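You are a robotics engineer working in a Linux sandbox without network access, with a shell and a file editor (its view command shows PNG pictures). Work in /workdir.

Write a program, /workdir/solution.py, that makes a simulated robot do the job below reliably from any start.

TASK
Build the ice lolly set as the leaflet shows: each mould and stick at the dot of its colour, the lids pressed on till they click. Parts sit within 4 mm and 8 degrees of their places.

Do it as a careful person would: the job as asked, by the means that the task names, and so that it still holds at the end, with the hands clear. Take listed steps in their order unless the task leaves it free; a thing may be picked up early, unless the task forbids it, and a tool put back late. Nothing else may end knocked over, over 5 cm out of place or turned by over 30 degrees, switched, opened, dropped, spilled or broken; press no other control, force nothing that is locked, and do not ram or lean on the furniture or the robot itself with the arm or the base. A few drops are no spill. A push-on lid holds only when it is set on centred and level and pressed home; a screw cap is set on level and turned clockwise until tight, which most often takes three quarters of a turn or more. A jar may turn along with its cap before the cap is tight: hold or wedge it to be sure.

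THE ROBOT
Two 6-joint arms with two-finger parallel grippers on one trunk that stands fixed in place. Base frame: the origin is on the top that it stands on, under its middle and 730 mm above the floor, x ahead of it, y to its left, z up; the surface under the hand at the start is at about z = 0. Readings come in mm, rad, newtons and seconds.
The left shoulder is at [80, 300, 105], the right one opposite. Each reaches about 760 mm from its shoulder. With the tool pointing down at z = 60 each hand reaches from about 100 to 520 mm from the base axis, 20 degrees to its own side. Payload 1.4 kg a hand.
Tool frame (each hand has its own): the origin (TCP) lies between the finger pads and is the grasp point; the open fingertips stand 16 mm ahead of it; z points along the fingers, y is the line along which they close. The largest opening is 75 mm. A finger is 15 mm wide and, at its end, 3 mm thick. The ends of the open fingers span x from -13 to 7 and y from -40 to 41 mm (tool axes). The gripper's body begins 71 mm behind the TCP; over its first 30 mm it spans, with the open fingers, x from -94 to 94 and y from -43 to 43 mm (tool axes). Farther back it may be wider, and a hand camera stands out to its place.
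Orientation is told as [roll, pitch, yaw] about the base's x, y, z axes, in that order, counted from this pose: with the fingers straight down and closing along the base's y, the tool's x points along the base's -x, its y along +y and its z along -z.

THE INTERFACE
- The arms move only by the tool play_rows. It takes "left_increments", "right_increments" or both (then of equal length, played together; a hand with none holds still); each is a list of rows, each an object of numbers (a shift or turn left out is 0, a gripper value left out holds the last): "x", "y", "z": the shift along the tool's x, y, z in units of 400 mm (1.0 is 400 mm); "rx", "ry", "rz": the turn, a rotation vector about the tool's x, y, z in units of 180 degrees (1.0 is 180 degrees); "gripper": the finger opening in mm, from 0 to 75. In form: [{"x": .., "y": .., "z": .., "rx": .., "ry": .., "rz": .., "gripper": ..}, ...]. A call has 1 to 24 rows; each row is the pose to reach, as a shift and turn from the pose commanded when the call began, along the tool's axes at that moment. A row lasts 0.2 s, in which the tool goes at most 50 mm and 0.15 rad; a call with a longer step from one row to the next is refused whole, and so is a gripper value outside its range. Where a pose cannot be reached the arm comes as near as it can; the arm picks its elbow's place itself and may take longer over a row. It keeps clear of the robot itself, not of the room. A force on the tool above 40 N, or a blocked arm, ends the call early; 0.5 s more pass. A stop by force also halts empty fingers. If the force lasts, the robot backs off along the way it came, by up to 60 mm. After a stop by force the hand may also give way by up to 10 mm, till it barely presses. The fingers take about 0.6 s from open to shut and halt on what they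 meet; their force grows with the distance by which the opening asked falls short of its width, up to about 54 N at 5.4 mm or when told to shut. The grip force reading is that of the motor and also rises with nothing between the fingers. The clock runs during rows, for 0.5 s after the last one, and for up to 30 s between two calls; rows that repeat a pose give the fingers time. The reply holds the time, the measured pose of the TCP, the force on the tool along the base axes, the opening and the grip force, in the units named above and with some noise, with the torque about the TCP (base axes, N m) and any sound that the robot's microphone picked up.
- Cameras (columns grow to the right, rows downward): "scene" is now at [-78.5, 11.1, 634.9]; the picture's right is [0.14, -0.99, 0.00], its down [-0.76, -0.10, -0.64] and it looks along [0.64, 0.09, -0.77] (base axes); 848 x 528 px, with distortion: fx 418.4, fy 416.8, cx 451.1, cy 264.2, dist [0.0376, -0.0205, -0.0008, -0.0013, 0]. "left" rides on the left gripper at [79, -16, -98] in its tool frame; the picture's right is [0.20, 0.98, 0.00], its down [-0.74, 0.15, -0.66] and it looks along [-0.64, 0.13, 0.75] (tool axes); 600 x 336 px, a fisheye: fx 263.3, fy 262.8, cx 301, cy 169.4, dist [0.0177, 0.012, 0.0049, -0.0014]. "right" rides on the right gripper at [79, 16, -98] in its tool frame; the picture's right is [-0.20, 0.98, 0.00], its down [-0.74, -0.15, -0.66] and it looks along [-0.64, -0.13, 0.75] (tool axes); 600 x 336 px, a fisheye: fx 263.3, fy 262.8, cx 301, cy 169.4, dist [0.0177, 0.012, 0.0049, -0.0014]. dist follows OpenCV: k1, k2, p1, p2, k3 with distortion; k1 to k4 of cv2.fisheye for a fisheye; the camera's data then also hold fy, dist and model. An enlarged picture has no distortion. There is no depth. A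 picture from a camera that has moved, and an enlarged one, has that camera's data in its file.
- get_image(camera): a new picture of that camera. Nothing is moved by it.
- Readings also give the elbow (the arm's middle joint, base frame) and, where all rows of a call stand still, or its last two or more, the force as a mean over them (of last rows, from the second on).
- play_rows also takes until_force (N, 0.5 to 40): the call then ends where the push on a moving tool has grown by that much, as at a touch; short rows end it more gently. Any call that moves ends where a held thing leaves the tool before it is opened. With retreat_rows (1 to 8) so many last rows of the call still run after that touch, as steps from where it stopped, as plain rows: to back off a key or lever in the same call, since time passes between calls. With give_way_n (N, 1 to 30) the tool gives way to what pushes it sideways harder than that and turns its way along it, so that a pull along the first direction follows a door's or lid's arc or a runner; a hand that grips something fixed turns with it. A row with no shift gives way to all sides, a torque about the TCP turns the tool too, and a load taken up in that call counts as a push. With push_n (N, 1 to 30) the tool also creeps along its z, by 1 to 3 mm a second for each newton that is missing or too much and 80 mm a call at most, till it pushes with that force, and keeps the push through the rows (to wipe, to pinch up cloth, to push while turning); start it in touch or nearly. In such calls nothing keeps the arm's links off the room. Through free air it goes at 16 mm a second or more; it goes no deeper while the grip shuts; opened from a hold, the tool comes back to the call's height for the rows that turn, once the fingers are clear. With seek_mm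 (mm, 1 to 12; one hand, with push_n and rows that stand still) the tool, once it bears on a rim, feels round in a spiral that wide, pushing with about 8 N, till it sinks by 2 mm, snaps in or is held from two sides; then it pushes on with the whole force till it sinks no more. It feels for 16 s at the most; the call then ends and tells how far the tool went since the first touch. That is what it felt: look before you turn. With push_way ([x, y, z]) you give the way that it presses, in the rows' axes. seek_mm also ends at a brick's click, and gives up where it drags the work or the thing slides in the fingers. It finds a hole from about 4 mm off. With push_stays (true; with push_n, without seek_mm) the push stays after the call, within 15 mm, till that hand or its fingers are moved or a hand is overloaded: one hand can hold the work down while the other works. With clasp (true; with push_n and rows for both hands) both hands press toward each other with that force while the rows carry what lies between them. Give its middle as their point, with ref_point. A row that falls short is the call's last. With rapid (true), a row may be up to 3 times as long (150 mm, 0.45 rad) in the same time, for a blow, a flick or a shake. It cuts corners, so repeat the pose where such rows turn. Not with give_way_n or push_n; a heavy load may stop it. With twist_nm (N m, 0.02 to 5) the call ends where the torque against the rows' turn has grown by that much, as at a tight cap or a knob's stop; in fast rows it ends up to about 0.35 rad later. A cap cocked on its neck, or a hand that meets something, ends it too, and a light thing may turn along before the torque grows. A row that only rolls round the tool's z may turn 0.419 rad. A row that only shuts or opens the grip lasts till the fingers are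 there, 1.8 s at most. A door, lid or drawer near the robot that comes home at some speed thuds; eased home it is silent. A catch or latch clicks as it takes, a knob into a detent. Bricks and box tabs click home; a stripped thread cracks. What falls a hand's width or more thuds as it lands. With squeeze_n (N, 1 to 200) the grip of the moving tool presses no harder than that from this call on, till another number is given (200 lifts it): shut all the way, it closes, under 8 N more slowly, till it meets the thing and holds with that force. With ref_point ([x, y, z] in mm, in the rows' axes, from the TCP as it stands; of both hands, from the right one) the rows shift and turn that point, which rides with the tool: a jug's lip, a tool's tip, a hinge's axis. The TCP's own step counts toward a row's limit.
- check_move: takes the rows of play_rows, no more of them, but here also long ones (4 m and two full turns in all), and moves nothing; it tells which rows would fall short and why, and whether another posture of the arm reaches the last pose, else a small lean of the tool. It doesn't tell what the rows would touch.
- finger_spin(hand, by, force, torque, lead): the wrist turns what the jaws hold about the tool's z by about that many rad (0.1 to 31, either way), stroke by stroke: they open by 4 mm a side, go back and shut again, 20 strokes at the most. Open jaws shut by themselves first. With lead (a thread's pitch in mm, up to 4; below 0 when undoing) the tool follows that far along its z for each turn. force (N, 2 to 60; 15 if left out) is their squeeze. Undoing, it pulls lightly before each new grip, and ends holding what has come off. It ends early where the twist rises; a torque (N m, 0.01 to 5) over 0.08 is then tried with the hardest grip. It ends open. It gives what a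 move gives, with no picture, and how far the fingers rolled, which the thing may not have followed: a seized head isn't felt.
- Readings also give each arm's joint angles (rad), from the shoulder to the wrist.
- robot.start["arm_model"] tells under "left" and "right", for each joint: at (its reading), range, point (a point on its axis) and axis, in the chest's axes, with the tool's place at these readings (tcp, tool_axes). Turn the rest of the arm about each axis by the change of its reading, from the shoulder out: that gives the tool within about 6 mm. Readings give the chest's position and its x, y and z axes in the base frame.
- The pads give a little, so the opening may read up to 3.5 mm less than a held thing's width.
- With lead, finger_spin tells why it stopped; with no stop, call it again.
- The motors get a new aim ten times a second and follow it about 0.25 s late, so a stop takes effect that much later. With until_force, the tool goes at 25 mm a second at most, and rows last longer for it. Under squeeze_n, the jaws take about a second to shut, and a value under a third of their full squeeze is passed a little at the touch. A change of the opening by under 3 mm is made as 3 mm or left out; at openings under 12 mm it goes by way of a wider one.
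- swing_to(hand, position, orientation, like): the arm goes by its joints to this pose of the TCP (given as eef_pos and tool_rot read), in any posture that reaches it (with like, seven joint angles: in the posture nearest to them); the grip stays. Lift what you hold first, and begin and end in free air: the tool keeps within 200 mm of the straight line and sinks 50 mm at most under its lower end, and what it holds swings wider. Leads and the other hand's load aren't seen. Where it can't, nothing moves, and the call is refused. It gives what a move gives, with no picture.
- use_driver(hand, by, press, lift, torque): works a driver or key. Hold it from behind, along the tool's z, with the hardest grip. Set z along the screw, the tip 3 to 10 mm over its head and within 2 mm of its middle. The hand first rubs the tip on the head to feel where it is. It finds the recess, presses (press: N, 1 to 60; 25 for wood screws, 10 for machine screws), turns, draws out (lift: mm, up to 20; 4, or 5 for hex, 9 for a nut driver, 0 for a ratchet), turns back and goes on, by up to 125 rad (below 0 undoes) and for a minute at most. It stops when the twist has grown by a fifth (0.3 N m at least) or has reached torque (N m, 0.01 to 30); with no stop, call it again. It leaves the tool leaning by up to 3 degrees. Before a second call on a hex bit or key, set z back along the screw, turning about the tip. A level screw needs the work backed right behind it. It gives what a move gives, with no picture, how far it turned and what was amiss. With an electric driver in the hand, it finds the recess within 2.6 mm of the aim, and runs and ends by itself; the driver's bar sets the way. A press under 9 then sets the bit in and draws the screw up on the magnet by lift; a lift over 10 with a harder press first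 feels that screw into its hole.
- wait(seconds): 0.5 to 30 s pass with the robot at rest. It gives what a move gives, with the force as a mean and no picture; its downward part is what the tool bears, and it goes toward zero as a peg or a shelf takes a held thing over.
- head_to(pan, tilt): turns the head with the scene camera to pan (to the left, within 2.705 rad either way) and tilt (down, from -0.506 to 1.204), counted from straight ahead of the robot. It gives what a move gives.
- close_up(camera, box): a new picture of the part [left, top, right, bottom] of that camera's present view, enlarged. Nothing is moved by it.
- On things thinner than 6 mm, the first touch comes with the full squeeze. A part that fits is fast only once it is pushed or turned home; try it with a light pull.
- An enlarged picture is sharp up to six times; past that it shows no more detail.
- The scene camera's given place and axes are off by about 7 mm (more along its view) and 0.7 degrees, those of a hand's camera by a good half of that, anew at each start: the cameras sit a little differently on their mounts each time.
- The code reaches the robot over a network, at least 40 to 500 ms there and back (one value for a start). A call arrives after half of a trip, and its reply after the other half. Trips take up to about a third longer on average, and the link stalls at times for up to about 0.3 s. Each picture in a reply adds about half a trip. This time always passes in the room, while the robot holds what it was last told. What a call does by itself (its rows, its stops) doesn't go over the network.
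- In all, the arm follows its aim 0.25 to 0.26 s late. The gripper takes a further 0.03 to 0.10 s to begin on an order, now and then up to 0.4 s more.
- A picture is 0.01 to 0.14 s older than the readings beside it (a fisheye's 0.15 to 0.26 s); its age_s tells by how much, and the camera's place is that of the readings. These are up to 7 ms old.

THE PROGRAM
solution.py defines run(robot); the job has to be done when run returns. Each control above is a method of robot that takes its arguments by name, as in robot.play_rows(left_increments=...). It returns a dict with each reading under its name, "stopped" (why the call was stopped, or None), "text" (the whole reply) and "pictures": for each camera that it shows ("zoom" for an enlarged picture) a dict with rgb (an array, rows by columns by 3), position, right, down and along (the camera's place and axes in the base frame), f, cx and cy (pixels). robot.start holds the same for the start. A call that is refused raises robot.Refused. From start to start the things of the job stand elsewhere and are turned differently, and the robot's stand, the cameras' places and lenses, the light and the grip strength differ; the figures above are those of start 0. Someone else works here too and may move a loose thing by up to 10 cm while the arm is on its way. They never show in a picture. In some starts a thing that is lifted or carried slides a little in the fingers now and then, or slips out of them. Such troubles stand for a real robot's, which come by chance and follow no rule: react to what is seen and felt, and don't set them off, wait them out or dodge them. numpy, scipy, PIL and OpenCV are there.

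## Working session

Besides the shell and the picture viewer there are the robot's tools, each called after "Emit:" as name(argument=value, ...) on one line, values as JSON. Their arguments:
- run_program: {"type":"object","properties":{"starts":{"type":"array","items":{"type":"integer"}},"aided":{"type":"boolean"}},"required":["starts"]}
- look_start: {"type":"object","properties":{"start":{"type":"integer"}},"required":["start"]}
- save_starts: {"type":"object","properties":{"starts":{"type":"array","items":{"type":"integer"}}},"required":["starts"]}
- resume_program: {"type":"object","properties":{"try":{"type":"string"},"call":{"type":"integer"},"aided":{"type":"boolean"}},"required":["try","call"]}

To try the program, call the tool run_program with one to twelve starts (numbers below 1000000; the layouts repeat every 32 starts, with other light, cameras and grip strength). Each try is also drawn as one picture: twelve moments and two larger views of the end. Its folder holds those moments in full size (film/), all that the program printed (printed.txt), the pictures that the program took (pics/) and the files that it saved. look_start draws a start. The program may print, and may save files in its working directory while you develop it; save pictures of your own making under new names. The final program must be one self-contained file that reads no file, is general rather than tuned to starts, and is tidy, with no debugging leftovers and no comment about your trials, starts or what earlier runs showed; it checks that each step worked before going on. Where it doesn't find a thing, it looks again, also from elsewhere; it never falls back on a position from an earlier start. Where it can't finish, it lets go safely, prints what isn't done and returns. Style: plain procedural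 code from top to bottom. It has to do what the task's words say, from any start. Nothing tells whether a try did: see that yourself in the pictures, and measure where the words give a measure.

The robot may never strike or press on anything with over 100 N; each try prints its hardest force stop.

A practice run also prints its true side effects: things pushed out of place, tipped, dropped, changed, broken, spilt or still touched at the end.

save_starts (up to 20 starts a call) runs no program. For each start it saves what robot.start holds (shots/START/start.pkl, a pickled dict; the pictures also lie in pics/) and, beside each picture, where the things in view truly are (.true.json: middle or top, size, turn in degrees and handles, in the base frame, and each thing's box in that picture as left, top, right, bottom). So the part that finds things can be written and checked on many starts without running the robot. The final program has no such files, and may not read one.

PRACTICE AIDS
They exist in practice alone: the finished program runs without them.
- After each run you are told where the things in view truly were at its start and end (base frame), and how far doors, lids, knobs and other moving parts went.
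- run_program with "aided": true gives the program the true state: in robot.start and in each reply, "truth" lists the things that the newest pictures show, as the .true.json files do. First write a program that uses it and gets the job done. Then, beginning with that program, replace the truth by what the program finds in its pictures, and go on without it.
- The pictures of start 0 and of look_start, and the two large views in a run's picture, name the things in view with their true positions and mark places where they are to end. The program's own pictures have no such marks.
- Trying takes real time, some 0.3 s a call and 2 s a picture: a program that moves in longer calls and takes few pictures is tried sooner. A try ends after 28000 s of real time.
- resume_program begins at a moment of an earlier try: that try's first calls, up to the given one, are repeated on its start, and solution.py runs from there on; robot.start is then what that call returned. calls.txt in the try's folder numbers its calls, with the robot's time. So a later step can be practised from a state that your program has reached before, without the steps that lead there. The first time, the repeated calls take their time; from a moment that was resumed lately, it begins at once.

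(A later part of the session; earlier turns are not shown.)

```bash
cd /workdir; cat src/p1*.py src/p2*.py
```

```text
"""Builds the ice lolly set: end frames, deck, moulds, lids, sticks and filler, in the leaflet's order.

Every thing has a small shape model whose edges are fitted to the pictures. The stand's base also
serves to calibrate the scene camera and both arms. Lengths are in mm, angles in rad, and a pose is
a 4 x 4 matrix in the robot's base frame.
"""
import re
from types import SimpleNamespace as Record

import cv2
import numpy as np
from numpy.linalg import inv, norm
from scipy.optimize import least_squares

# ---------------------------------------------------------------- poses

DEG = np.pi / 180
X, Y, Z = np.eye(3)


def pose(place=(0, 0, 0), turn=(0, 0, 0)):
    """The pose at this place, turned by this rotation vector."""
    out = np.eye(4)
    out[:3, :3] = cv2.Rodrigues(np.array(turn, float))[0]
    out[:3, 3] = place
    return out


def spin(axis, angle):
    """The turn about an axis; for many angles, many turns."""
    cross = np.zeros((4, 4))
    cross[:3, :3] = np.cross(np.eye(3), axis)
    angle = np.asarray(angle, float)[..., None, None]
    return np.eye(4) + np.sin(angle) * cross + (1 - np.cos(angle)) * (cross @ cross)


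def slide(axis, distance):
    """The shift along an axis; for many distances, many shifts."""
    return np.eye(4) + np.asarray(distance, float)[..., None, None] * (pose(axis) - np.eye(4))


def raised(T, height):
    return slide(Z, height) @ T


def turn_of(T):
    """The rotation vector of a pose."""
    return cv2.Rodrigues(np.ascontiguousarray(T[:3, :3]))[0].ravel()


def carry(T, points):
    return np.asarray(points, float) @ T[:3, :3].T + T[:3, 3]


def placed(T, balls):
    """Balls (x, y, z, radius) carried to a pose, or to each of many."""
    places = balls[:, :3] @ np.swapaxes(T[..., :3, :3], -1, -2) + T[..., None, :3, 3]
    return np.concatenate([places, np.broadcast_to(balls[:, 3:], places.shape[:-1] + (1,))], -1)


def unit(v):
    return v / (norm(v, axis=-1, keepdims=True) + 1e-12)


def nudge(frame, step):
    """The motion that shifts and turns by the six numbers of step, along the axes of frame."""
    return frame @ pose(step[:3], step[3:]) @ inv(frame)


def offset(frame, motion):
    """The six numbers of a motion along the axes of frame: the inverse of nudge."""
    local = inv(frame) @ motion @ frame
    return np.r_[local[:3, 3], turn_of(local)]


def blend(A, B, share):
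    """The pose at this share of the straight way from A to B."""
    out = A @ pose(turn=turn_of(inv(A) @ B) * share)
    out[:3, 3] = A[:3, 3] + (B[:3, 3] - A[:3, 3]) * share
    return out


def gap_between(A, B):
    """Distance and angle between two poses."""
    return norm(A[:3, 3] - B[:3, 3]), norm(turn_of(inv(A) @ B))


def heading(v):
    return np.arctan2(v[..., 1], v[..., 0])


def spread(shift, rise, tilt, yaw):
    """How far a pose may be off: sideways and up in mm, in tilt and yaw in degrees."""
    return np.array([shift, shift, rise, tilt * DEG, tilt * DEG, yaw * DEG])


# ---------------------------------------------------------------- shapes

def oblong(z, width, length, radius=0.0, at=(0, 0), steps=3):
    """A level ring of points: a rectangle with rounded corners."""
    points = []
    for k, (sx, sy) in enumerate([(1, 1), (-1, 1), (-1, -1), (1, -1)]):
        for a in (k + np.arange(steps + 1) / max(steps, 1)) * np.pi / 2:
            points.append([at[0] + sx * (width / 2 - radius) + radius * np.cos(a),
                           at[1] + sy * (length / 2 - radius) + radius * np.sin(a), z])
    return np.array(points)


def square(z, width, length, at=(0, 0)):
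    return oblong(z, width, length, 0, at, 0)


def circle(z, diameter, at=(0, 0), count=24):
    a = np.arange(count) * 2 * np.pi / count
    return np.stack([at[0] + diameter / 2 * np.cos(a), at[1] + diameter / 2 * np.sin(a), np.full(count, z)], 1)


def loft(rings, first=-Z, last=Z, caps=(True, True)):
    """A skin over rings, as edges (both ends, normals to the left and right) and triangles.

    first and last are the normals of the faces that adjoin the first and the last ring.
    """
    here = np.array(rings, float)
    onward = np.roll(here, -1, 1)
    count = here.shape[1]
    sides = unit(np.cross(onward[1:] - here[:-1], here[1:] - onward[:-1]))
    normals = np.concatenate([np.tile(first, (1, count, 1)), sides, np.tile(last, (1, count, 1))])
    edges = [np.stack([here, onward, normals[1:], normals[:-1]], 2),
             np.stack([here[:-1], here[1:], np.roll(sides, 1, 1), sides], 2)]
    faces = [np.stack([here[:-1], onward[:-1], onward[1:]], 2), np.stack([here[:-1], onward[1:], here[1:]], 2)]
    for capped, ring in zip(caps, (here[0][::-1], here[-1])):
        if capped:
            faces.append(np.stack([np.tile(ring[0], (count - 2, 1)), ring[1:-1], ring[2:]], 1))
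    return np.concatenate([e.reshape(-1, 4, 3) for e in edges]), np.concatenate([f.reshape(-1, 3, 3) for f in faces])


def boss(rings):
    """A hollow wall that stands on a level face."""
    return loft(rings, first=Z, caps=(False, False))


def block(low, high, width, length, x=0, y=0):
    return loft([square(low, width, length, (x, y)), square(high, width, length, (x, y))])


def filling(box):
    """A block that hides what lies behind it, but has no edges to look for."""
    edges, faces = block(*box)
    return edges[:0], faces


def balls_in(middle, half):
    """Balls (x, y, z, radius) that fill a box."""
    radius = half.min()
    counts = np.ceil(2 * (half - radius) / max(1.6 * radius, 9)).astype(int) + 1
    grid = np.meshgrid(*[np.linspace(radius - h, h - radius, min(n, 24)) for h, n in zip(half, counts)])
    return np.c_[np.stack(grid, -1).reshape(-1, 3) + middle, np.full(grid[0].size, max(radius, 1.3 * radius - 3.6))]


def shape(boxes, solids=None, trims=()):
    """Boxes (low, high, width, length, x, y) to keep clear of, and the skins that pictures show.

    The solids make the silhouette; the trims add detail to them.
    """
    solids = solids or [filling(box) for box in boxes]
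    boxes = np.array([(tuple(box) + (0, 0))[:6] for box in boxes], float)
    middles, halves = np.c_[boxes[:, 4:], boxes[:, :2].mean(1)], np.c_[boxes[:, 2:4], boxes[:, 1] - boxes[:, 0]] / 2
    edges, faces = (np.concatenate(column) for column in zip(*solids, *trims))
    lumps = [np.unique(skin[1].reshape(-1, 3), axis=0) for skin in solids]
    low, high = (middles - halves).min(0), (middles + halves).max(0)
    return Record(edges=edges, faces=faces, lumps=lumps, corners=np.concatenate(lumps), middle=(low + high) / 2,
                  half=(high - low) / 2, radius=norm(high - low) / 2, box_middles=middles, box_halves=halves,
                  balls=np.concatenate([balls_in(*box) for box in zip(middles, halves)]))


SEATS = [-100, -60, -20, 20, 60]     # along the base: the five moulds' rims, with the dots before them
SOCKETS = [-132, 132]
FILLER_SEAT = 102
DOT_ROW, PLATE, SHOULDER = -33, 12, 50
TRAY, RAILS, HOLDER_PITCH = 9, 21, 54


def base_shape():
    arc = np.linspace(0.05, np.pi / 2, 4)
    edge = [(2.8 * (1 - np.cos(a)), 2.8 * np.sin(a)) for a in arc]
    edge += [(PLATE - z, r) for z, r in edge[::-1]]
    rim = [(PLATE, 25.7, 42.1, 3.6), (18, 25.7, 42.1, 3.6), (18, 23.5, 39.8, 2), (16, 19.6, 36, 0.5),
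           (PLATE, 19.6, 36, 0.5)]
    socket = [(PLATE, 16.7, 64.7, 4.5), (26, 16.7, 64.7, 4.5), (26, 11.5, 59.5, 1.5), (24.5, 8.55, 56.55, 0.3),
              (PLATE, 8.55, 56.55, 0.3)]
    return shape([(0, PLATE, 296, 90), (PLATE, 18, 186, 42, -20, 0)] + [(PLATE, 26, 17, 65, x, 0) for x in SOCKETS],
                 [loft([oblong(z, 290.4 + 2 * r, 84.4 + 2 * r, r) for z, r in edge])],
                 [boss([oblong(*ring, (x, 0), 2) for ring in profile])
                  for profile, places in ((rim, SEATS), (socket, SOCKETS)) for x in places])


def deck_shape():
    holes = sorted([(x, 23.4, 41.5) for x in SEATS] + [(x, 9.5, 25.4) for x in SOCKETS] + [(FILLER_SEAT, 17.2, 17.2)])
    ends = [-143] + [x + side * width / 2 for x, width, _ in holes for side in (-1, 1)] + [143]
    boxes = [(0, 6, b - a, 56, (a + b) / 2, 0) for a, b in zip(ends[::2], ends[1::2])]
    boxes += [(0, 6, width, 28 - length / 2, x, side * (14 + length / 4))
              for x, width, length in holes for side in (-1, 1)]
    walls = [loft([square(z, width, length, (x, 0)) for z in (6, 0)], Z, -Z, (False, False))
             for x, width, length in holes]
    return shape(boxes, trims=walls + [loft([square(z, 286, 56) for z in (0, 6)], caps=(False, False))])


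def rounded(*rings):
    return loft([oblong(*ring) for ring in rings])


def turned(*rings):
    return loft([circle(*ring) for ring in rings])


SHAPES = {
    "base": base_shape(),
    "deck": deck_shape(),
    "frame": shape([(0, SHOULDER, 8, 56), (SHOULDER, 68, 8, 24)],
                   [block(0, SHOULDER, 8, 56),
                    loft([square(SHOULDER, 8, 24), square(65, 8, 24), square(68, 4.2, 20.2)], Z, caps=(False, True))]),
    "mould": shape([(0, 20, 19, 36), (20, 75, 22, 40)],
                   [rounded((0, 16, 33, 4), (44, 22, 40, 4.7), (75, 22, 40, 4.7), (75, 17.5, 35.5, 2.8),
                            (40, 17.5, 35.5, 2.8))]),
    "lid": shape([(0, 6, 17, 35), (6, 15, 28, 48)],
                 [rounded((6, 28, 48, 5), (15, 28, 48, 5), (15, 8, 16, 0.3), (13, 4.6, 12.6, 0.2), (6.5, 4.6, 12.6, 0.2)),
                  rounded((0, 15, 33, 2), (2, 17, 35, 2.5), (6, 17, 35, 2.5))]),
    "stick": shape([(0, 60, 4, 12), (60, 98, 10, 24)],
                   [rounded((0, 2, 6, 0.9), (5, 3.9, 12, 1.1), (60, 3.9, 12, 1.1)),
                    rounded((60, 10, 22, 3), (67, 10, 24, 3), (90, 10, 24, 3), (98, 8, 18, 3))]),
    "filler": shape([(0, 34, 16, 16), (34, 46, 28, 28), (46, 64, 38, 24), (46, 64, 24, 38)],
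                    [turned((0, 12.4), (12, 16), (34, 16)),
                     turned((34, 24), (52, 38), (64, 38), (64, 34), (52, 34), (38, 20))]),
    "dot": shape([(0, 0.1, 12, 12)], [loft([circle(0, 12, count=12)])]),
    # The tray of the sticks and moulds, from the middle stick's foot, and that of the deck, from the deck's.
    "stick tray": shape([(-TRAY, 0, 270, 220, 0, -5)]
                        + [(0, 35, 11.5, 19.5, HOLDER_PITCH * k, 0) for k in range(-2, 3)]
                        + [(0, 12, 27, 44, HOLDER_PITCH * k, 74) for k in range(-2, 3)]),
    "deck tray": shape([(-21, -12, 270, 180, 0, -50), (-12, 0, 10, 66, -76, 0), (-12, 0, 10, 66, 76, 0),
                        (-12, -2, 14.5, 64, 30, -96), (-12, -2, 14.5, 64, 95, -96), (-12, 15, 27, 27, -66, -97)]),
    "leaflet": shape([(0, 303, 80, 424, 40, 0)], [block(0, 300, 2, 420, 1, 0)]),
    "wall": shape([(0, 1500, 200, 3000, 100, 0)]),
    "table": shape([(-100, 0, 3000, 3000)]),
    "trunk": shape([(0, 30, 110, 110), (0, 800, 70, 70, -20, 0), (0, 150, 100, 100, 60, 300), (0, 150, 100, 100, 60, -300)]),
}


def thing(kind, colour=None, T=None):
    return Record(kind=kind, colour=colour, shape=SHAPES[kind], T=T, sunk=-1, seat=None, shifts=0, match=0, seen=0, support=0)


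def middle_of(item):
    return carry(item.T, item.shape.middle)


def corners_of(item):
    return carry(item.T, item.shape.corners)


# For each kind of part, in the leaflet's order: the ways it can rest and which of them are steady, the
# turns that leave it looking the same, the level of its foot in the stand, how deep it goes into its
# seat and into a holder, the kind that it is set into, and where it can be held (place, line of the
# fingers, width), the best first.
UPRIGHT, HALF_TURN, UPSIDE_DOWN = np.eye(4), spin(Z, np.pi), spin(Y, np.pi)
ON_FACE, ON_EDGE = spin(Y, np.pi / 2), spin(X, np.pi / 2)
KINDS = {
    "frame": Record(rests=[UPRIGHT, ON_FACE, ON_EDGE], steady=[0, 1], same=[UPRIGHT, HALF_TURN],
                    level=PLATE, depth=14, sunk=10, host=None,
                    holds=[((0, 0, 58), Y, 24), ((0, 0, 57), X, 8), ((0, 0, 42), Y, 56), ((0, 0, 42), X, 8),
                           ((0, 0, 14), Y, 56), ((0, 0, 14), X, 8)]),
    "deck": Record(rests=[UPRIGHT, ON_EDGE], steady=[0], same=[UPRIGHT, pose((0, 0, 6), X * np.pi)],
                   level=PLATE + SHOULDER, depth=18, sunk=-1, host="frame",
                   holds=[((0, 0, 3), X, 16.6), ((0, 0, 3), Y, 56), ((-50, 0, 3), Y, 56), ((50, 0, 3), Y, 56)]),
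    "mould": Record(rests=[UPRIGHT, spin(Y, 87 * DEG), spin(X, 86 * DEG), UPSIDE_DOWN], steady=[0, 1, 2, 3],
                    same=[UPRIGHT, HALF_TURN], level=PLATE, depth=56, sunk=12, host="deck",
                    holds=[((0, 0, z), line, min(width, foot + z / 7)) for z in (68, 57, 46, 35, 24, 13)
                           for line, width, foot in ((Y, 40, 33), (X, 22, 16))]),
    "lid": Record(rests=[UPRIGHT, UPSIDE_DOWN, ON_FACE], steady=[0, 1], same=[UPRIGHT, HALF_TURN],
                  level=81, depth=6, sunk=-1, host="mould",
                  holds=[((0, 0, 10.5), Y, 48), ((0, 0, 10.5), X, 28), ((0, 0, 7.5), Z, 15)]),
    "stick": Record(rests=[UPRIGHT, spin(Y, 87.5 * DEG), spin(X, 85 * DEG)], steady=[1], same=[UPRIGHT, HALF_TURN],
                    level=36, depth=60, sunk=38, host="lid",
                    holds=[((0, 0, 81), Y, 24), ((0, 0, 81), X, 10), ((0, 0, 42), Y, 12), ((0, 0, 42), X, 4)]),
    "filler": Record(rests=[UPRIGHT, spin(Y, 77 * DEG), UPSIDE_DOWN], steady=[1, 2],
                     same=list(spin(Z, np.arange(18) * 20 * DEG)), level=34, depth=34, sunk=-1, host="deck",
                     holds=[((0, 0, z), spin(Z, a)[:3, 0], width) for z, width in ((58, 38), (23, 16))
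                            for a in np.arange(6) * 30 * DEG]),
}
```

```bash
cd /workdir; cat src/p5*.py
```

```text
# ---------------------------------------------------------------- finding things

WANTED = ({"blue": ["deck", "frame", "frame"]} | {colour: ["mould", "stick"] for colour in LOLLIES}
          | {"pink": ["filler"], "white": ["lid"] * 5})


def loose_parts(job):
    return [item for item in job.parts if item.seat is None]


def forget(job, item):
    job.parts = [other for other in job.parts if other is not item]


def everything(job):
    return job.fixtures + [job.base] + job.parts


def outlines(view, item):
    """The convex pieces of the item's silhouette."""
    lumps = [carry(inv(view.T) @ item.T, lump) for lump in item.shape.lumps]
    return [cv2.convexHull(project(view, lump).astype(np.float32))[:, 0] for lump in lumps if lump[:, 2].min() > 10]


def painted(pieces, size, scale=1.0, corner=0):
    canvas = np.zeros(size, np.uint8)
    for piece in pieces:
        cv2.fillConvexPoly(canvas, np.int32(16 * np.clip((piece + 0.5) * scale - 0.5 - corner, -9999, 9999)), 1, shift=4)
    return canvas


def covered(view, things, size, scale=1.0):
    return painted([piece for item in things for piece in outlines(view, item)], size, scale)


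def evidence(view, colour, known, place, grain=1.6):
    """A map with pixels of about grain mm: 1 where the colour shows and no known thing explains it,
    -1 where it does not show, 0 where something may hide it. Also the map's scale."""
    scale = min(1.0, 1 / (grain * pixels_per_mm(view, place)))
    image = cv2.resize(view.image, None, fx=scale, fy=scale, interpolation=cv2.INTER_AREA)
    own = likeness(image, colour)
    if colour == "white":
        window = np.ones((int(45 * scale * pixels_per_mm(view, place)) | 1,) * 2)
        own = np.clip((own - np.maximum(cv2.morphologyEx(own, cv2.MORPH_OPEN, window), 0.4)) / 0.25, 0, 1)
    hidden = covered(view, [item for item in known if item.colour] + view.robot, own.shape, scale)
    alike = [item for item in known if item.colour == colour] + view.robot * (colour == "white")
    explained = cv2.dilate(covered(view, alike, own.shape, scale), np.ones((3, 3)))
    other = np.max([likeness(image, name) for name in COLOURS if name != colour], 0)
    against = (1 - own) * (1 - np.maximum(0.9 * hidden, 0.6 * other))
    return ((own - against) * (1 - explained)).astype(np.float32), scale


def blobs(view, mask, height, least, most=np.inf):
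    """The mask's patches of a fitting area (mm2), the largest first: each as its middle and corners at this height."""
    _, _, stats, middles = cv2.connectedComponentsWithStats(mask.astype(np.uint8))
    found = []
    for (left, top, width, rows, area), middle in zip(stats[1:], middles[1:]):
        if area >= 4:
            points = at_height(view, np.vstack([middle, (left, top) + np.mgrid[:2, :2].reshape(2, 4).T * (width, rows)]), height)
            found.append((area / pixels_per_mm(view, points[0]) ** 2, points))
    return [points for area, points in sorted(found, key=lambda pair: -pair[0]) if least < area < most]


def dots_in(view):
    """The colours and places of small patches that have white all round them."""
    spots = [(colour, points[0]) for colour in LOLLIES
             for points in blobs(view, likeness(view.image, colour, pale=True) > 0.42, PLATE, 8, 260)]
    return [(colour, place) for colour, place in spots
            if likeness(colours_at(view, pixels(view, circle(PLATE, 19, place))[None]), "white", pale=True).mean() > 0.75]


def row_of_dots(view):
    """The colours and places of five dots in an even row, or None."""
    spots = dots_in(view)
    places = np.array([place for _, place in spots]).reshape(-1, 3)
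    rows = []
    for first, last in zip(*np.nonzero(np.abs(norm(places[:, None] - places, axis=2) - 160) < 35)):
        gaps = norm(np.linspace(places[first], places[last], 5)[:, None] - places, axis=2)
        colours = [spots[k][0] for k in gaps.argmin(1)]
        if len(set(colours)) == 5 and gaps.min(1).max() < 5:
            rows.append((gaps.min(1).max(), colours, places[gaps.argmin(1)]))
    return min(rows, key=lambda row: row[0])[1:] if rows else None


def base_under(places):
    """The pose of the base whose dots, from the first seat to the last, lie at these places."""
    T = pose(places.mean(0), Z * heading(places[-1] - places[0]))
    return T @ pose((-np.mean(SEATS), -DOT_ROW, -PLATE))


def dots_on(base, colours):
    return [thing("dot", colour, base.T @ pose((x, DOT_ROW, PLATE + 0.1))) for colour, x in zip(colours, SEATS)]


def base_by_dots(job, view):
    """The pose of the base by three or more of its dots, or None."""
    spots = [(job.dots.index(colour), place) for colour, place in dots_in(view)]
    trials = []
    for a, first in spots:
        for b, last in spots:
            if b - a >= 2 and abs(norm(last - first) / (SEATS[b] - SEATS[a]) - 1) < 0.25:
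                row = first + np.outer(np.arange(5) - a, last - first) / (b - a)
                found = {k for k, place in spots if norm(row[k] - place) < 4}
                distance, angle = gap_between(base_under(row), job.base.T)
                if len(found) >= 3 and distance < 150 and angle < 1:
                    trials.append((len(found) - distance / 100, base_under(row)))
    return max(trials, key=lambda trial: trial[0])[1] if trials else None


def find_base(job):
    """Finds the base and the order of its dots; as it lies level on the table, it puts the scene camera right."""
    wide = wide_view(job, "scene")
    found = row_of_dots(wide)
    if found is None:
        return False
    view = close_view(job, "scene", carry(base_under(found[1]), square(0, 345, 170, (-20, DOT_ROW))))
    told, trials = view.T, []
    for way in (1, -1):
        base, view.T = thing("base", "white", base_under(found[1][::way])), told
        marks = dots_on(base, found[0][::way])
        fit([view], [base] + marks, [freedom([base] + marks, base.T, spread(20, 0.01, 0.002, 3)),
                                     freedom([view], told, spread(5, 6, 0.5, 0.5))], [], (3, 2, 1.5, 1, 0.7, 0.4, 0.3))
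        trials.append((base.support, found[0][::way], base, view.T))
    _, job.dots, job.base, job.scene_T = max(trials, key=lambda trial: trial[0])
    job.scene_mount = job.scene_mount @ inv(told) @ job.scene_T
    return job.base.match > 0.4


def find_room(job, view):
    """The walls and the leaflet, from the line along which the table's wood ends."""
    hue, saturation, _ = np.moveaxis(cv2.cvtColor(view.image, cv2.COLOR_RGB2HSV), -1, 0)
    wood = ((np.abs(hue - 25) < 22) & (saturation > 0.24)).astype(np.uint8)
    wood = cv2.morphologyEx(wood, cv2.MORPH_OPEN, np.ones((9, 5)))
    columns = np.flatnonzero(wood.any(0))
    rows = wood.argmax(0)[columns]
    free = covered(view, view.robot, wood.shape)[rows, columns] == 0
    feet = at_height(view, np.c_[columns, rows - 0.5][free], 0)
    feet = rest = feet[norm(feet, axis=1) < 1100]
    ways = spin(Z, np.arange(-120, 120, 0.25) * DEG)[:, :3, 0]
    while len(rest) > 40:
        votes = np.array([np.bincount((np.clip(rest @ way, 0, 1200) / 3).astype(int), minlength=401) for way in ways])
        votes = (votes[:, 1:] + votes[:, :-1])[:, 100:]
        k, step = np.unravel_index(votes.argmax(), votes.shape)
        if votes.max() < 30:
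            break
        beyond = rest @ ways[k] - 3 * (step + 101)
        line, rest = rest[np.abs(beyond) <= 3.01], rest[np.abs(beyond) > 12]
        T = pose(line.mean(0), Z * heading(ways[k]))
        if (carry(inv(T), feet)[:, 0] > 60).sum() < 25:
            job.room.append(thing("wall", T=T))
        else:
            middle = np.percentile(carry(inv(T), line)[:, 1], (3, 97)).mean()
            leaflet = thing("leaflet", "white", T @ pose(Y * middle, Y * 30 * DEG))
            fit([view], [leaflet], [freedom([leaflet], T, (2, 30, 1, 0.003, 0.1, 0.01))], [], (4, 2), (25, 15, 8))
            if leaflet.match > 0.3:
                job.fixtures.append(leaflet)


def bring_down(view, item, level):
    """Slides the item along the camera's line of sight till it stands at this level."""
    ray = unit(middle_of(item) - view.T[:3, 3])
    item.T = pose(ray * (level - corners_of(item)[:, 2].min()) / min(ray[2], -0.3)) @ item.T


def level_under(job, item):
    """The height of the table, or of the tray, under the item."""
    for tray in job.fixtures:
        off = carry(inv(tray.T), middle_of(item)) - tray.shape.middle
        if tray.kind.endswith("tray") and (np.abs(off) < tray.shape.half)[:2].all():
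            return tray.T[2, 3] if tray.kind.startswith(item.kind) else TRAY
    return 0


def lean_of(item):
    """The turn that would bring the item to the nearest of the ways in which it can rest."""
    ups = np.array([(rest @ same)[2, :3] for rest in KINDS[item.kind].rests for same in KINDS[item.kind].same])
    return np.cross(item.T[:3, :3] @ ups[(ups @ item.T[2, :3]).argmax()], Z)


def levelled(item):
    return nudge(upright_frame(item), np.r_[0, 0, 0, lean_of(item)]) @ item.T


def put_at_rest(job, item):
    """A loose part that very nearly rests in one of its usual ways is taken to do so exactly."""
    if norm(lean_of(item)) < 7 * DEG and abs(corners_of(item)[:, 2].min() - level_under(job, item)) < 5:
        item.T = levelled(item)
        item.T = raised(item.T, level_under(job, item) - corners_of(item)[:, 2].min())


def put_on_its_level(job, view, item):
    for _ in range(2):
        level = level_under(job, item)
        if abs(corners_of(item)[:, 2].min() - level) < 25:
            bring_down(view, item, level)
            put_at_rest(job, item)


def find_stick_tray(job):
    """This tray lies where two or more sticks in its holders show it to be."""
    sticks = [item for item in loose_parts(job) if item.kind == "stick" and item.T[2, 2] > 0.95]
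    feet, trials = np.array([middle_of(stick) for stick in sticks]), []
    for a, b in np.ndindex(len(feet), len(feet)):
        for k in range(-2, 3) if feet[b, 0] - feet[a, 0] > 40 else ():
            T = pose((*feet[a, :2], TRAY), Z * heading(feet[b] - feet[a])) @ pose(X * HOLDER_PITCH * k)
            holders = carry(T, np.outer(np.arange(-2, 3) * HOLDER_PITCH, X))
            misfit = np.minimum(norm((holders[:, None] - feet)[..., :2], axis=2).min(0), 10).sum()
            trials.append((misfit + sum(norm(tray.T - T) / 30 for tray in job.fixtures if tray.kind == "stick tray"), T))
    if trials:
        tray = thing("stick tray", T=min(trials, key=lambda trial: trial[0])[1])
        job.fixtures = [item for item in job.fixtures if item.kind != "stick tray"] + [tray]
        for stick in sticks:
            stick.T = pose(middle_of(stick) * (1, 1, 0) + Z * TRAY, turn_of(tray.T))


def find_trays(job, view):
    """Puts the trays where the things on them show them to be, and these things on their level."""
    for item in job.parts:
        if item.kind == "stick" and item.T[2, 2] > 0.95:
            bring_down(view, item, TRAY)
        if item.kind == "deck":
            bring_down(view, item, RAILS)
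            job.fixtures.append(thing("deck tray", T=pose((*middle_of(item)[:2], RAILS), Z * heading(item.T[:3, 0]))))
    find_stick_tray(job)
    for item in job.parts:
        put_on_its_level(job, view, item)


def resting(kind, colour, rest, yaw, place):
    """A thing that rests this way on a level face, its middle above this place."""
    item = thing(kind, colour, spin(Z, yaw) @ rest)
    item.T = pose(place - (*middle_of(item)[:2], corners_of(item)[:, 2].min())) @ item.T
    item.sunk = KINDS[kind].sunk if rest is UPRIGHT else -1
    return item


def guesses(view, colour, kinds, known, place, floor):
    """Things of these kinds that might rest near the place, each where its silhouette explains most."""
    weights, scale = evidence(view, colour, known, place)
    weights = np.pad(weights, 30)
    found = []
    for kind in kinds:
        for rest in KINDS[kind].rests:
            trials = []
            for yaw in np.linspace(0, 2 * np.pi, 96 if kind == "deck" else 24, endpoint=False):
                item = resting(kind, colour, rest, yaw, Z * floor)
                height = middle_of(item)[2]
                item.T = pose(at_height(view, pixels(view, place), height) - Z * height) @ item.T
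                pieces = outlines(view, item)
                if not pieces:
                    continue
                corner = np.floor(np.vstack(pieces).min(0) * scale) - 1
                size = np.int32(np.vstack(pieces).max(0) * scale - corner)[::-1] + 2
                if (size > weights.shape).any():
                    continue
                scores = cv2.matchTemplate(weights, np.float32(painted(pieces, size, scale, corner)), cv2.TM_CCORR)
                _, score, _, best = cv2.minMaxLoc(scores)
                moved = pixels(view, middle_of(item)) + (best - corner - 30) / scale
                item.T = pose(at_height(view, moved, height) - middle_of(item)) @ item.T
                trials.append((score, item))
            trials.sort(key=lambda trial: -trial[0])
            for score, item in trials:
                if not any(alike_poses(kind, item.T, other.T, 12, 25 * DEG) for _, other in found if other.kind == kind):
                    found.append((score, item))
    found.sort(key=lambda trial: -trial[0])
    return [item for score, item in found[:8] if score > max(0.7 * found[0][0], 25)]


def alike_poses(kind, A, B, distance, angle):
    """Whether a thing of this kind would look much the same at both poses."""
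    middle, same = SHAPES[kind].middle, np.array(KINDS[kind].same)
    cosine = (np.einsum("ab,kab->k", (inv(B) @ A)[:3, :3], same[:, :3, :3]).max() - 1) / 2
    return norm(carry(A, middle) - carry(B, middle)) < distance and cosine > np.cos(angle)


def nearest_pose(item, T):
    """Of the poses in which the item looks as at T, the one that is least turned from its own."""
    return min(T @ KINDS[item.kind].same, key=lambda other: gap_between(other, item.T)[1])


def upright_frame(item):
    return pose(middle_of(item))


def identify(job, view, colour, kinds, place):
    """The thing of one of these kinds that the view shows near the place, or None. Most likely it rests level."""
    known, found = everything(job), []
    for floor, tilt in ((5, 3), (5, 20), (60, 20)):
        trials = guesses(view, colour, kinds, known, place, floor)
        for item in trials:
            fit([view], [item], [freedom([item], upright_frame(item), spread(15, 8 + tilt, tilt, 12))], known,
                (2, 1.2, 0.7, 0.4), (8, 5, 3))
        for best in sorted(trials, key=lambda item: -item.support)[:2]:
            level = thing(best.kind, colour, levelled(best))
            level.sunk = best.sunk
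            fit([view], [level], [freedom([level], upright_frame(level), spread(6, 6, 1, 5))], known, (3, 2, 1.2, 0.7, 0.4))
            found += [item for item in (best, level)
                      if item.match > 0.65 and item.seen > 1.8 * item.shape.radius and corners_of(item)[:, 2].min() > -20]
        if not trials or any(item.match > (0.85 if tilt < 10 else 0.65) for item in found):
            break
    return max(found, key=lambda item: item.support * (1.25 if norm(lean_of(item)) < 5 * DEG else 1), default=None)


def missing(job, colour):
    kinds = list(WANTED[colour])
    for item in job.parts:
        if item.colour == colour:
            kinds.remove(item.kind)
    return kinds


def forget_the_gone(job):
    """Forgets each loose part whose colour no longer shows where it lay."""
    view = wide_view(job, "scene")
    for item in loose_parts(job):
        points = carry(inv(view.T), balls_of(item)[:, :3])
        others = [other for other in everything(job) + view.robot if other is not item]
        uv = project(view, points)
        uv = uv[in_picture(view, uv) & ~behind(view, points, others)]
        if len(uv) > len(points) / 2 and likeness(colours_at(view, uv[None]), item.colour, pale=True).mean() < 0.3:
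            forget(job, item)


def on_table(job, place):
    """Whether the place is within the arms' reach and this side of the walls and the leaflet."""
    solid = [item for item in job.room + job.fixtures if item.kind in ("wall", "leaflet")]
    return norm(np.abs(place[:2]) - (60, 300)) < 750 and clearance(np.r_[place, 0][None], solid) > -25


def survey(job, camera):
    """Looks for the parts that are not yet known."""
    wide, zooms = wide_view(job, camera), []
    middle = at_height(wide, np.array(wide.image.shape[1::-1]) / 2, 0)
    for colour in list(WANTED) * 2:
        tried = []
        while missing(job, colour):
            weights, _ = evidence(wide, colour, everything(job), middle, grain=0.01)
            patches = [points for points in blobs(wide, weights > 0.3, 25, 90, 30000) if on_table(job, points[0])
                       and all(norm(points[0] - place) > 10 for place in tried)]
            if not patches or len(tried) > 5:
                break
            place = patches[0][0]
            around = patches[0][1:] + 22 * unit(patches[0][1:] - place)
            view = next((zoom for zoom in zooms if in_picture(zoom, pixels(zoom, around)).all()), None)
            if view is None:
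                view = close_view(job, camera, around)
                zooms.append(view)
            item = identify(job, view, colour, sorted(set(missing(job, colour))), place)
            if item is None:
                tried.append(place)
            else:
                put_on_its_level(job, view, item)
                job.parts.append(item)
```

```bash
cd /workdir; cat src/p3*.py src/p4*.py
```

```text
# ---------------------------------------------------------------- the arms

SIDE = {"left": 1, "right": -1}
FINGERS_DOWN = spin(Y, np.pi)
# Joints here: shoulder yaw, shoulder pitch, elbow, wrist pitch, wrist swing, wrist roll.
JOINT_AXES = np.array([Z, Y, Y, Y, X, Z])
JOINT_PLACES = [pose((60, 0, 105)), pose((20, 0, 0)), pose((0, 0, 264), -Y * np.pi / 2),
                pose((245, 0, 60), -Y * np.pi / 2), pose((0, 0, -74)), pose()]
TOOL_PLACE = pose((-44, 0, -166.3), Y * np.pi)
JOINT_LOW = np.array([-2.0, -1.2, 0.45, -1.535, -1.4, -2.059])
JOINT_HIGH = np.array([2.0, 2.059, 2.7, 1.535, 1.4, 2.059])
STIFFNESS = np.array([80, 80, 80, 10, 10, 10.0])                  # N m a rad
PLAY = np.array([0.14, 0.03, 0.02, 0.04, 0.08, 0.05]) * DEG       # how far a link trails its motor
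SAG = np.array([0, 0.05, 0.05, 0.35, 0.5, 0]) * DEG               # its bend for each N m of weight
FRICTION = np.array([0.25, 0.2, 0.15, 0.44, 0.5, 0.36]) * DEG     # how far a motor trails its command,
DRAG = np.array([0, 0.072, 0.068, 0.1, 0.1, 0]) * DEG             # and how much farther for each N m of weight
GUARDED = np.array([(-47, 0, -48, 85), (87, 0, -111, 38), (0, 0, 0, 25.0)])     # balls round the hand
LINK_MASSES = [(1, 1.2, (0, 0, 132)), (2, 1.0, (130, 0, 55)), (3, 0.45, (20, 0, -60)), (4, 0.4, (0, 0, -20)),
               (5, 0.6, (0, 0, -80))]


def link_poses(q, hand):
    """The poses of the six links and of the tool; q may hold many postures."""
    T, links = pose(Y * 300 * SIDE[hand]), []
    for k in range(6):
        T = T @ JOINT_PLACES[k] @ spin(JOINT_AXES[k], q[..., k])
        links.append(T)
    return np.stack(links + [T @ TOOL_PLACE], -3)


def tool_pose(q, hand):
    return link_poses(q, hand)[..., 6, :, :]


def joints_for(T, hand):
    """The joint angles that put the tool at T; out of reach, the elbow's lies beyond its range."""
    wrist = T @ inv(TOOL_PLACE)
    place = wrist[..., :3, 3] - JOINT_PLACES[0][:3, 3] - Y * 300 * SIDE[hand]
    yaw = heading(place)
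    M = spin(Z, -yaw) @ wrist
    pitch = np.arctan2(M[..., 0, 2], M[..., 2, 2])
    out, up = norm(place[..., :2], axis=-1) - 20 + 74 * np.sin(pitch), place[..., 2] + 74 * np.cos(pitch)
    forearm = np.hypot(245, 60)
    cosine = (out ** 2 + up ** 2 - 264 ** 2 - forearm ** 2) / (2 * 264 * forearm)
    bend = np.arccos(np.clip(cosine, -1, 1))
    shoulder = np.arctan2(out, up) - np.arctan2(forearm * np.sin(bend), 264 + forearm * np.cos(bend))
    elbow = bend + np.arctan2(60, 245) - np.maximum(cosine - 1, 0)
    return np.stack([yaw, shoulder, elbow, (pitch - shoulder - elbow) % (2 * np.pi) - np.pi,
                     np.arcsin(np.clip(-M[..., 1, 2], -1, 1)), np.arctan2(M[..., 1, 0], M[..., 1, 1])], -1)


def joint_room(q):
    """How far the joints are from their nearest end."""
    return np.minimum(q - JOINT_LOW, JOINT_HIGH - q).min(-1)


def body_room(q):
    """How far the hand is from where the robot halts it, short of its own shoulder and upper arm."""
    links, gaps = link_poses(q, "left"), []
    for k, low, high, radius in ((0, -105, -26, 66), (1, 0, 264, 30)):
        balls = placed(inv(links[..., k, :, :]) @ links[..., 6, :, :], GUARDED)
        balls[..., 2] -= np.clip(balls[..., 2], low, high)
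        gaps.append((norm(balls[..., :3], axis=-1) - balls[..., 3] - radius).min(-1))
    return np.minimum(*gaps)


def room_at(q):
    """How far the arm can go on from this posture, in rad."""
    return np.minimum(joint_room(q), body_room(q) / 150)


def joint_torques(links, point, force):
    """The torques (N m) that a force at a point gives about the six joints."""
    axes = np.einsum("jab,jb->ja", links[:6, :3, :3], JOINT_AXES)
    return (np.cross(point - links[:6, :3, 3], force) * axes).sum(1) / 1000


def weight_torques(q, hand):
    links = link_poses(q, hand)
    return sum(joint_torques(links, carry(links[k], at), -9.81 * mass * Z) * (np.arange(6) <= k)
               for k, mass, at in LINK_MASSES)


def sag_at(q, hand):
    return SAG * weight_torques(q, hand)


def link_angles(arm, T):
    """The angles at which the links truly stand when the tool is at T."""
    return joints_for(inv(arm.fix) @ T, arm.hand)


def motor_angles(arm, angles):
    """The readings at which the links stand at these angles, apart from the joints' play."""
    return angles - arm.zero - sag_at(angles, arm.hand)


def note_tool(arm, read):
    """Takes in a reading of the tool's pose, and works out where the arm truly is."""
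    q = joints_for(read, arm.hand)
    arm.trail = np.clip(arm.trail - (q - arm.q), -PLAY, PLAY)
    arm.q = q
    arm.angles = q + arm.zero + arm.trail + sag_at(q, arm.hand)
    arm.T = arm.fix @ tool_pose(arm.angles, arm.hand)
    if arm.held is not None:
        arm.held.T = arm.T @ arm.grasp


def read_tool(reply, hand):
    roll, pitch, yaw = reply[hand + "_tool_rot"]
    return pose(reply[hand + "_eef_pos"], Z * yaw) @ spin(Y, pitch) @ spin(X, roll) @ FINGERS_DOWN


def camera_pose(picture):
    u, _, v = np.linalg.svd(np.array([picture["right"], picture["down"], picture["along"]]).T)
    out = pose(picture["position"])
    out[:3, :3] = u @ v
    return out


def new_arm(start, hand):
    read = read_tool(start, hand)
    q, mount = joints_for(read, hand), inv(read) @ camera_pose(start["pictures"][hand])
    return Record(hand=hand, q=q, angles=q, command=q, T=read, opening=start[hand + "_opening"], zero=np.zeros(6),
                  trail=np.zeros(6), bias=np.zeros(6), stand=np.eye(4), fix=np.eye(4), told_mount=mount, mount=mount,
                  doubt=30, held=None, grasp=None, width=0)


def leaning(place, yaw, tilt):
    """The tool at a place, its fingers leaning by tilt toward the heading yaw, the camera behind."""
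    return pose(place, Z * yaw) @ spin(Y, -tilt) @ FINGERS_DOWN


def finger_shape(side):
    """A wedge whose pad lies at y = 0. Its sections: z, how far back it reaches along x, its thickness."""
    sections = [(-70, -96, 26), (-50, -96, 24), (-40, -66, 19), (-26, -46, 13), (-12, -31, 7), (-3, -22, 5),
                (5, -14, 4), (11, -8, 3.5), (16, -3, 3)]
    boxes = [(low[0], high[0], 7 - (low[1] + high[1]) / 2, low[2], 3.5 + (low[1] + high[1]) / 4, side * low[2] / 2)
             for low, high in zip(sections, sections[1:])]
    rings = [square(z, 9 - back, thick + 1, ((7 + back) / 2, side * thick / 2)) for z, back, thick in sections]
    return shape(boxes, [loft(rings)])


for _side in (1, -1):
    SHAPES["finger", _side] = finger_shape(_side)
    SHAPES["palm", _side] = shape([(-89, -63, 102, 86, -44, 0), (-109, -85, 24, 32, -82, 0), (-200, -88, 60, 60, -43, 0),
                                   (-126, -110, 100, 16, 30, -10 * _side), (-127, -95, 31, 31, 87, -17 * _side)])
SHAPES["wrist"] = shape([(-106, -40, 130, 64, 34, 0), (-45, 35, 76, 85)])
SHAPES["forearm"] = shape([(20, 100, 300, 80, 120, 0)])
SHAPES["upper arm"] = shape([(0, 300, 66, 86)])


def hand_parts(arm, tool, opening):
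    fingers = [thing(("finger", side), T=tool @ slide(Y, side * opening / 2)) for side in (1, -1)]
    return fingers + [thing(("palm", SIDE[arm.hand]), T=tool)]


def arm_parts(arm, links, opening):
    """The arm's parts as things, from the fingers up; links may hold many postures."""
    limbs = [thing(kind, T=links[..., k, :, :]) for k, kind in ((3, "wrist"), (2, "forearm"), (1, "upper arm"))]
    return hand_parts(arm, links[..., 6, :, :], opening) + limbs


def parts_now(arm):
    return arm_parts(arm, arm.fix @ link_poses(arm.angles, arm.hand), arm.opening)


# ---------------------------------------------------------------- pictures

# For each colour: the middle and half width of its hues, and its least and greatest saturation.
COLOURS = {"red": (4, 12, 0.58, 2), "orange": (28.5, 8.5, 0.68, 2), "yellow": (47, 9.5, 0.62, 2),
           "green": (97, 30, 0.42, 2), "purple": (275, 27, 0.33, 2), "blue": (215, 14, 0.38, 2),
           "pink": (337, 22, 0.22, 0.7)}
LOLLIES = ["purple", "yellow", "red", "orange", "green"]


def likeness(image, colour, pale=False):
    """For each pixel, from 0 to 1, how much it is of this colour; with pale, also where gloss washes it out."""
    hue, saturation, value = np.moveaxis(cv2.cvtColor(image, cv2.COLOR_RGB2HSV), -1, 0)
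    if colour == "white" and pale:
        return np.clip((0.38 - saturation) / 0.15, 0, 1) * np.clip(value / 0.15 - 1, 0, 1)
    if colour == "white":
        return np.clip((0.28 - saturation) / 0.18, 0, 1) * np.clip(value - 0.05, 0, 1)
    middle, width, least, most = COLOURS[colour]
    off = np.abs((hue - middle + 180) % 360 - 180)
    rich = saturation / (least + 0.15) if pale else (saturation - least) / 0.1 + 0.5
    return (np.clip((width - off) / (6 if pale else 3) + 0.5 + 0.3 * pale, 0, 1) * np.clip(rich, 0, 1)
            * np.clip((most - saturation) / 0.1 + 0.5, 0, 1) * np.clip((value - 0.03) / 0.05, 0, 1))


def project(view, points):
    """The pixels of points that are given in the camera's axes."""
    lens, k = view.lens, view.lens.get("dist")
    if lens.get("model") == "fisheye":
        out = np.hypot(points[..., 0], points[..., 1]) + 1e-9
        angle = np.minimum(np.arctan2(out, points[..., 2]), 1.8)
        scale = angle * np.polyval(np.r_[k[::-1], 1], angle ** 2) / out
        x, y = points[..., 0] * scale, points[..., 1] * scale
    else:
        depth = np.maximum(points[..., 2], 1.0)
        x, y = points[..., 0] / depth, points[..., 1] / depth
        if k is not None:
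            r2 = np.minimum(x * x + y * y, 2.5)
            scale = 1 + k[0] * r2 + k[1] * r2 ** 2 + k[4] * r2 ** 3
            x, y = (x * scale + 2 * k[2] * x * y + k[3] * (r2 + 2 * x * x),
                    y * scale + 2 * k[3] * x * y + k[2] * (r2 + 2 * y * y))
    return np.stack([lens["f"] * x + lens["cx"], lens.get("fy", lens["f"]) * y + lens["cy"]], -1)


def pixels(view, points):
    return project(view, carry(inv(view.T), points))


def in_picture(view, uv, border=4):
    rows, columns = view.image.shape[:2]
    return (uv >= border).all(-1) & (uv[..., 0] < columns - border) & (uv[..., 1] < rows - border)


def colours_at(view, uv):
    uv = uv.astype(np.float32)
    return cv2.remap(view.image, uv[..., 0], uv[..., 1], cv2.INTER_LINEAR, borderMode=cv2.BORDER_REPLICATE)


def sight_line(view, uv):
    """The direction in which the camera sees a pixel, or each of many."""
    flat = np.zeros(np.shape(uv))
    for _ in range(8):
        angle = norm(flat, axis=-1, keepdims=True) * (view.lens.get("model") == "fisheye")
        ray = np.concatenate([flat * np.sinc(angle / np.pi), np.cos(angle)], -1)
        flat = flat + (uv - project(view, ray)) / view.lens["f"]
    return unit(ray) @ view.T[:3, :3].T


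def at_height(view, uv, z):
    ray = sight_line(view, uv)
    return view.T[:3, 3] + ray * (z - view.T[2, 3]) / np.minimum(ray[..., 2:], -0.05)


def pixels_per_mm(view, point):
    return view.lens["f"] / norm(point - view.T[:3, 3])


def new_view(job, camera, picture):
    """A picture with its colour cast taken out, and where its camera truly was."""
    image = cv2.GaussianBlur(picture["rgb"].astype(np.float32), (0, 0), 0.8)
    if camera not in job.white:
        darkest = image.min(2)
        job.white[camera] = image[darkest > np.percentile(darkest, 97)].mean(0)
    view = Record(camera=camera, lens={k: v for k, v in picture.items() if k != "rgb"}, image=image / job.white[camera])
    if camera == "scene":
        view.T = job.scene_T = camera_pose(picture) @ job.scene_mount
    else:
        arm = job.arms[camera]
        note_tool(arm, camera_pose(picture) @ inv(arm.told_mount))
        view.T = arm.T @ arm.mount
    view.robot = [part for arm in job.arms.values() for part in parts_now(arm)[:3 if arm.hand == camera else 6]]
    job.lenses.setdefault(camera, view)
    return view


def wide_view(job, camera):
    return new_view(job, camera, job.robot.get_image(camera=camera)["pictures"][camera])


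def close_view(job, camera, points, border=6):
    """An enlarged picture of the part of the camera's view that holds these points."""
    whole = job.lenses[camera]
    T = job.scene_T if camera == "scene" else job.arms[camera].T @ job.arms[camera].mount
    uv = project(whole, carry(inv(T), points))
    size = np.array(whole.image.shape[1::-1])
    low, high = np.clip(uv.min(0) - border, 0, size), np.clip(uv.max(0) + border, 0, size)
    half = np.maximum((high - low) / 2, size / 11 if camera == "scene" else 36)
    middle = np.clip((low + high) / 2, half, size - half)
    box = [int(round(v)) for v in (*(middle - half), *(middle + half))]
    return new_view(job, camera, job.robot.close_up(camera=camera, box=box)["pictures"]["zoom"])


# ---------------------------------------------------------------- fitting shapes to pictures

def behind(view, points, things, slack=0.3):
    """Which points (in the camera's axes) lie behind one of the things."""
    out = np.zeros(len(points), bool)
    far = norm(points, axis=1)
    rays = (points / far[:, None]).astype(np.float32)
    to_camera = inv(view.T)
    for item in things:
        M = to_camera @ item.T
        middle = carry(M, item.shape.middle)
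        along = rays @ middle
        near = np.flatnonzero(~out & (middle @ middle - along ** 2 < item.shape.radius ** 2)
                              & (far > along - item.shape.radius))
        if len(near):
            a, b, c = np.moveaxis(carry(M, item.shape.faces), 1, 0)
            planes = np.array([np.cross(a, b), np.cross(b, c), np.cross(c, a)])
            volume = (planes[0] * c).sum(1)
            facing = volume < -1e-6
            sides = rays[near] @ planes[:, facing].transpose(0, 2, 1).astype(np.float32)
            inside = (sides <= 0).all(0) & (sides.sum(0) * (far[near, None] - slack) < volume[facing])
            out[near] = inside.any(1)
    return out


def edge_points(view, item, scene, spacing):
    """Points along the edges of the item that this view shows, with their normals in the picture.

    At a border (1) the item's colour ends along the normal, or begins (-1).
    """
    M = inv(view.T) @ item.T
    edges = item.shape.edges
    start, end = carry(M, edges[:, 0]), carry(M, edges[:, 1])
    left, right = edges[:, 2] @ M[:3, :3].T, edges[:, 3] @ M[:3, :3].T
    left_seen, right_seen = (left * start).sum(1) < 0, (right * start).sum(1) < 0
    convex = (np.cross(left, right) * (end - start)).sum(1) > -1e-6
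    outline = (left_seen != right_seen) & convex
    crease = left_seen & right_seen & ((left * right).sum(1) < 0.8)
    length = np.minimum(norm(project(view, end) - project(view, start), axis=1), 1500)
    count = np.where((outline | crease) & (start[:, 2] > 15) & (end[:, 2] > 15), length / spacing + 0.6, 0).astype(int)
    k = np.repeat(np.arange(len(edges)), count)
    share = (np.arange(len(k)) - np.repeat(np.cumsum(count) - count, count) + 0.5) / count[k]
    points = start[k] + (end - start)[k] * share[:, None]
    keep = in_picture(view, project(view, points)) & (carry(inv(M), points)[:, 2] > item.sunk)
    points, k = points[keep], k[keep]
    keep = ~behind(view, points + 0.05 * (left + right)[k], [item] + [s for s in scene if s is not item] + view.robot)
    points, k = points[keep], k[keep]
    uv = project(view, points)
    way = unit(end - start)[k] * np.where(left_seen[k], 1, -1)[:, None]
    along = unit(project(view, points + 0.01 * way) - uv)
    normal = np.stack([-along[:, 1], along[:, 0]], 1)
    slope = np.stack([((project(view, points + 0.01 * axis) - uv) * normal).sum(1) for axis in (X, Y, Z)], 1) / 0.01
    beyond = 20 * (points + 2.5 * slope / (slope ** 2).sum(1, keepdims=True))
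    alike = behind(view, beyond, [item] + [s for s in scene if s.colour == item.colour and s is not item])
    outline, lighter = outline[k] & ~alike, np.where(crease[k], (right - left)[k] @ view.T[2, :3], 0)
    border = outline * 1.0
    if item.colour == "white":     # only its upper faces look white
        upper = np.where(left_seen[:, None], left, right)[k] @ view.T[2, :3] > 0.3
        border = border * upper - np.sign(lighter) * (np.abs(lighter) > 0.7) * convex[k]
    return Record(points=carry(view.T, points), uv=uv, along=along, normal=normal, slope=slope @ view.T[:3, :3].T,
                  outline=outline, lighter=lighter, border=border)


def seek_edges(view, found, colour, reach, rough):
    """For each edge point: how far along its normal the picture shows that edge, and how surely."""
    steps = np.arange(-int(2.5 * reach) - 6, int(2.5 * reach) + 7)
    across = found.uv[:, None] + steps[:, None] * found.normal[:, None]
    line = sum(colours_at(view, across + side * found.along[:, None]) for side in (-1.5, 0, 1.5)) / 3
    white = colour == "white"
    own = likeness(line, colour, pale=not (white and rough))
    inner, outer = (own[:, :-6] + own[:, 1:-5]) / 2, (own[:, 6:] + own[:, 5:-1]) / 2
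    ending = (inner - outer) * found.border[:, None]
    if rough:
        change = np.maximum(ending, 0) + 0.3 * (own[:, 2:-4] - own[:, 4:-2]) * found.border[:, None]
        sure = np.clip(2.5 * ending - 0.3, 0, 1)
    else:
        step = line[:, 4:-2] - line[:, 2:-4]
        change = norm(step, axis=2)
        wrong_way = step.sum(2) * found.lighter[:, None] * (np.abs(found.lighter[:, None]) > 0.25) < 0
        within = np.minimum(inner, outer) * np.where(wrong_way, 0.3 if white else 0.2, 0.7)
        bounding = inner * (1 - 0.45 * outer) if white else np.clip(0.28 + 1.5 * (inner - outer), 0, 1)
        fitting = np.where(found.outline[:, None], bounding, within)
        sure = fitting * np.clip(change / (norm(line[:, 3:-3], axis=2) + 0.15) / 0.07 - 0.25, 0, 1)
    before, here, after = change[:, :-2], change[:, 1:-1], change[:, 2:]
    place = steps[4:-4] + np.clip(0.5 * (before - after) / np.minimum(before - 2 * here + after, -1e-9), -1, 1)
    sure = sure[:, 1:-1] * ((here > before) & (here >= after))
    best = (sure * np.sqrt(np.abs(here)) * np.exp(-0.5 * (place / reach) ** 2)).argmax(1)
    rows = np.arange(len(best))
    return place[rows, best], sure[rows, best]


def freedom(members, frame, doubt):
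    """Things and views that may move as one, along the axes of frame, by about doubt."""
    return Record(members=members, frame=frame.copy(), doubt=np.array(doubt, float), moved=np.zeros(6))


def fit(views, targets, freedoms, scene, reaches=(2, 1.2, 0.7, 0.4, 0.3), rough=()):
    """Moves the freedoms' members till the targets' edges lie on those of the views.

    Each round looks as far as its reach (mm); the rough rounds come first and go by colour alone.
    Each target gets the length of its outline in view (seen), the share of it that was found (match),
    and the length of all its edges found less that of the outline missed (support).
    """
    # Besides, the outlines in each view may all lie a little too far in or out.
    weight = np.concatenate([f.doubt for f in freedoms] + [np.full(len(views), 0.4)]) ** -2
    for number, reach in enumerate(tuple(rough) + tuple(reaches)):
        rows, tally = [(np.zeros((0, len(weight))),) + (np.zeros(0),) * 5], []
        for view in views:
            for item in targets:
                scale = pixels_per_mm(view, middle_of(item))
                spacing = np.clip(scale * item.shape.radius / 16, 3, 9) * (1.5 if number < len(rough) else 1)
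                found = edge_points(view, item, scene, spacing)
                if len(found.uv) < 4:
                    continue
                window = np.clip(reach * scale, 1.0, 60)
                miss, sure = seek_edges(view, found, item.colour, window, number < len(rough))
                slopes = []
                for f in freedoms:
                    sign = any(m is item for m in f.members) - any(m is view for m in f.members)
                    lever = np.cross(found.points - f.frame[:3, 3], found.slope)
                    slopes += [sign * found.slope @ f.frame[:3, :3], sign * lever @ f.frame[:3, :3]]
                slopes += [found.border[:, None] * (other is view) for other in views]
                noise = (0.4 ** 2 + (0.08 * scale) ** 2 + (0.4 * window) ** 2) * 20 / spacing
                rows.append((np.hstack(slopes), miss, sure, *np.outer([noise, window, 0.8 + 0.3 * scale], miss * 0 + 1)))
                tally.append((item, found.outline | (found.border != 0), spacing / scale))
        slopes, miss, sure, noise, window, tolerance = (np.concatenate(column) for column in zip(*rows))
        moved, step = np.concatenate([f.moved for f in freedoms] + [np.zeros(len(views))]), np.zeros(len(weight))
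        for _ in range(5):
            trust = sure / noise / (1 + ((miss - slopes @ step) / window) ** 2) ** 2
            knowledge = slopes.T @ (slopes * trust[:, None])
            step = np.linalg.solve(knowledge + np.diag(weight), slopes.T @ (trust * miss) - weight * moved)
        for k, f in enumerate(freedoms):
            f.moved = f.moved + step[6 * k:6 * k + 6]
            motion = nudge(f.frame, step[6 * k:6 * k + 6])
            f.frame = motion @ f.frame
            for member in f.members:
                member.T = motion @ member.T
    hit, first = (np.abs(miss - slopes @ step) < tolerance) * np.clip(5 * sure - 0.75, 0, 1), 0
    for item in targets:
        item.match = item.seen = item.support = 0.0
    for item, outline, length in tally:
        own, first = hit[first:first + len(outline)], first + len(outline)
        item.match += length * (outline * own).sum()
        item.seen += length * outline.sum()
        item.support += length * (own.sum() - (outline * (1 - own)).sum())
    for item in targets:
        item.match /= max(item.seen, 10)
```

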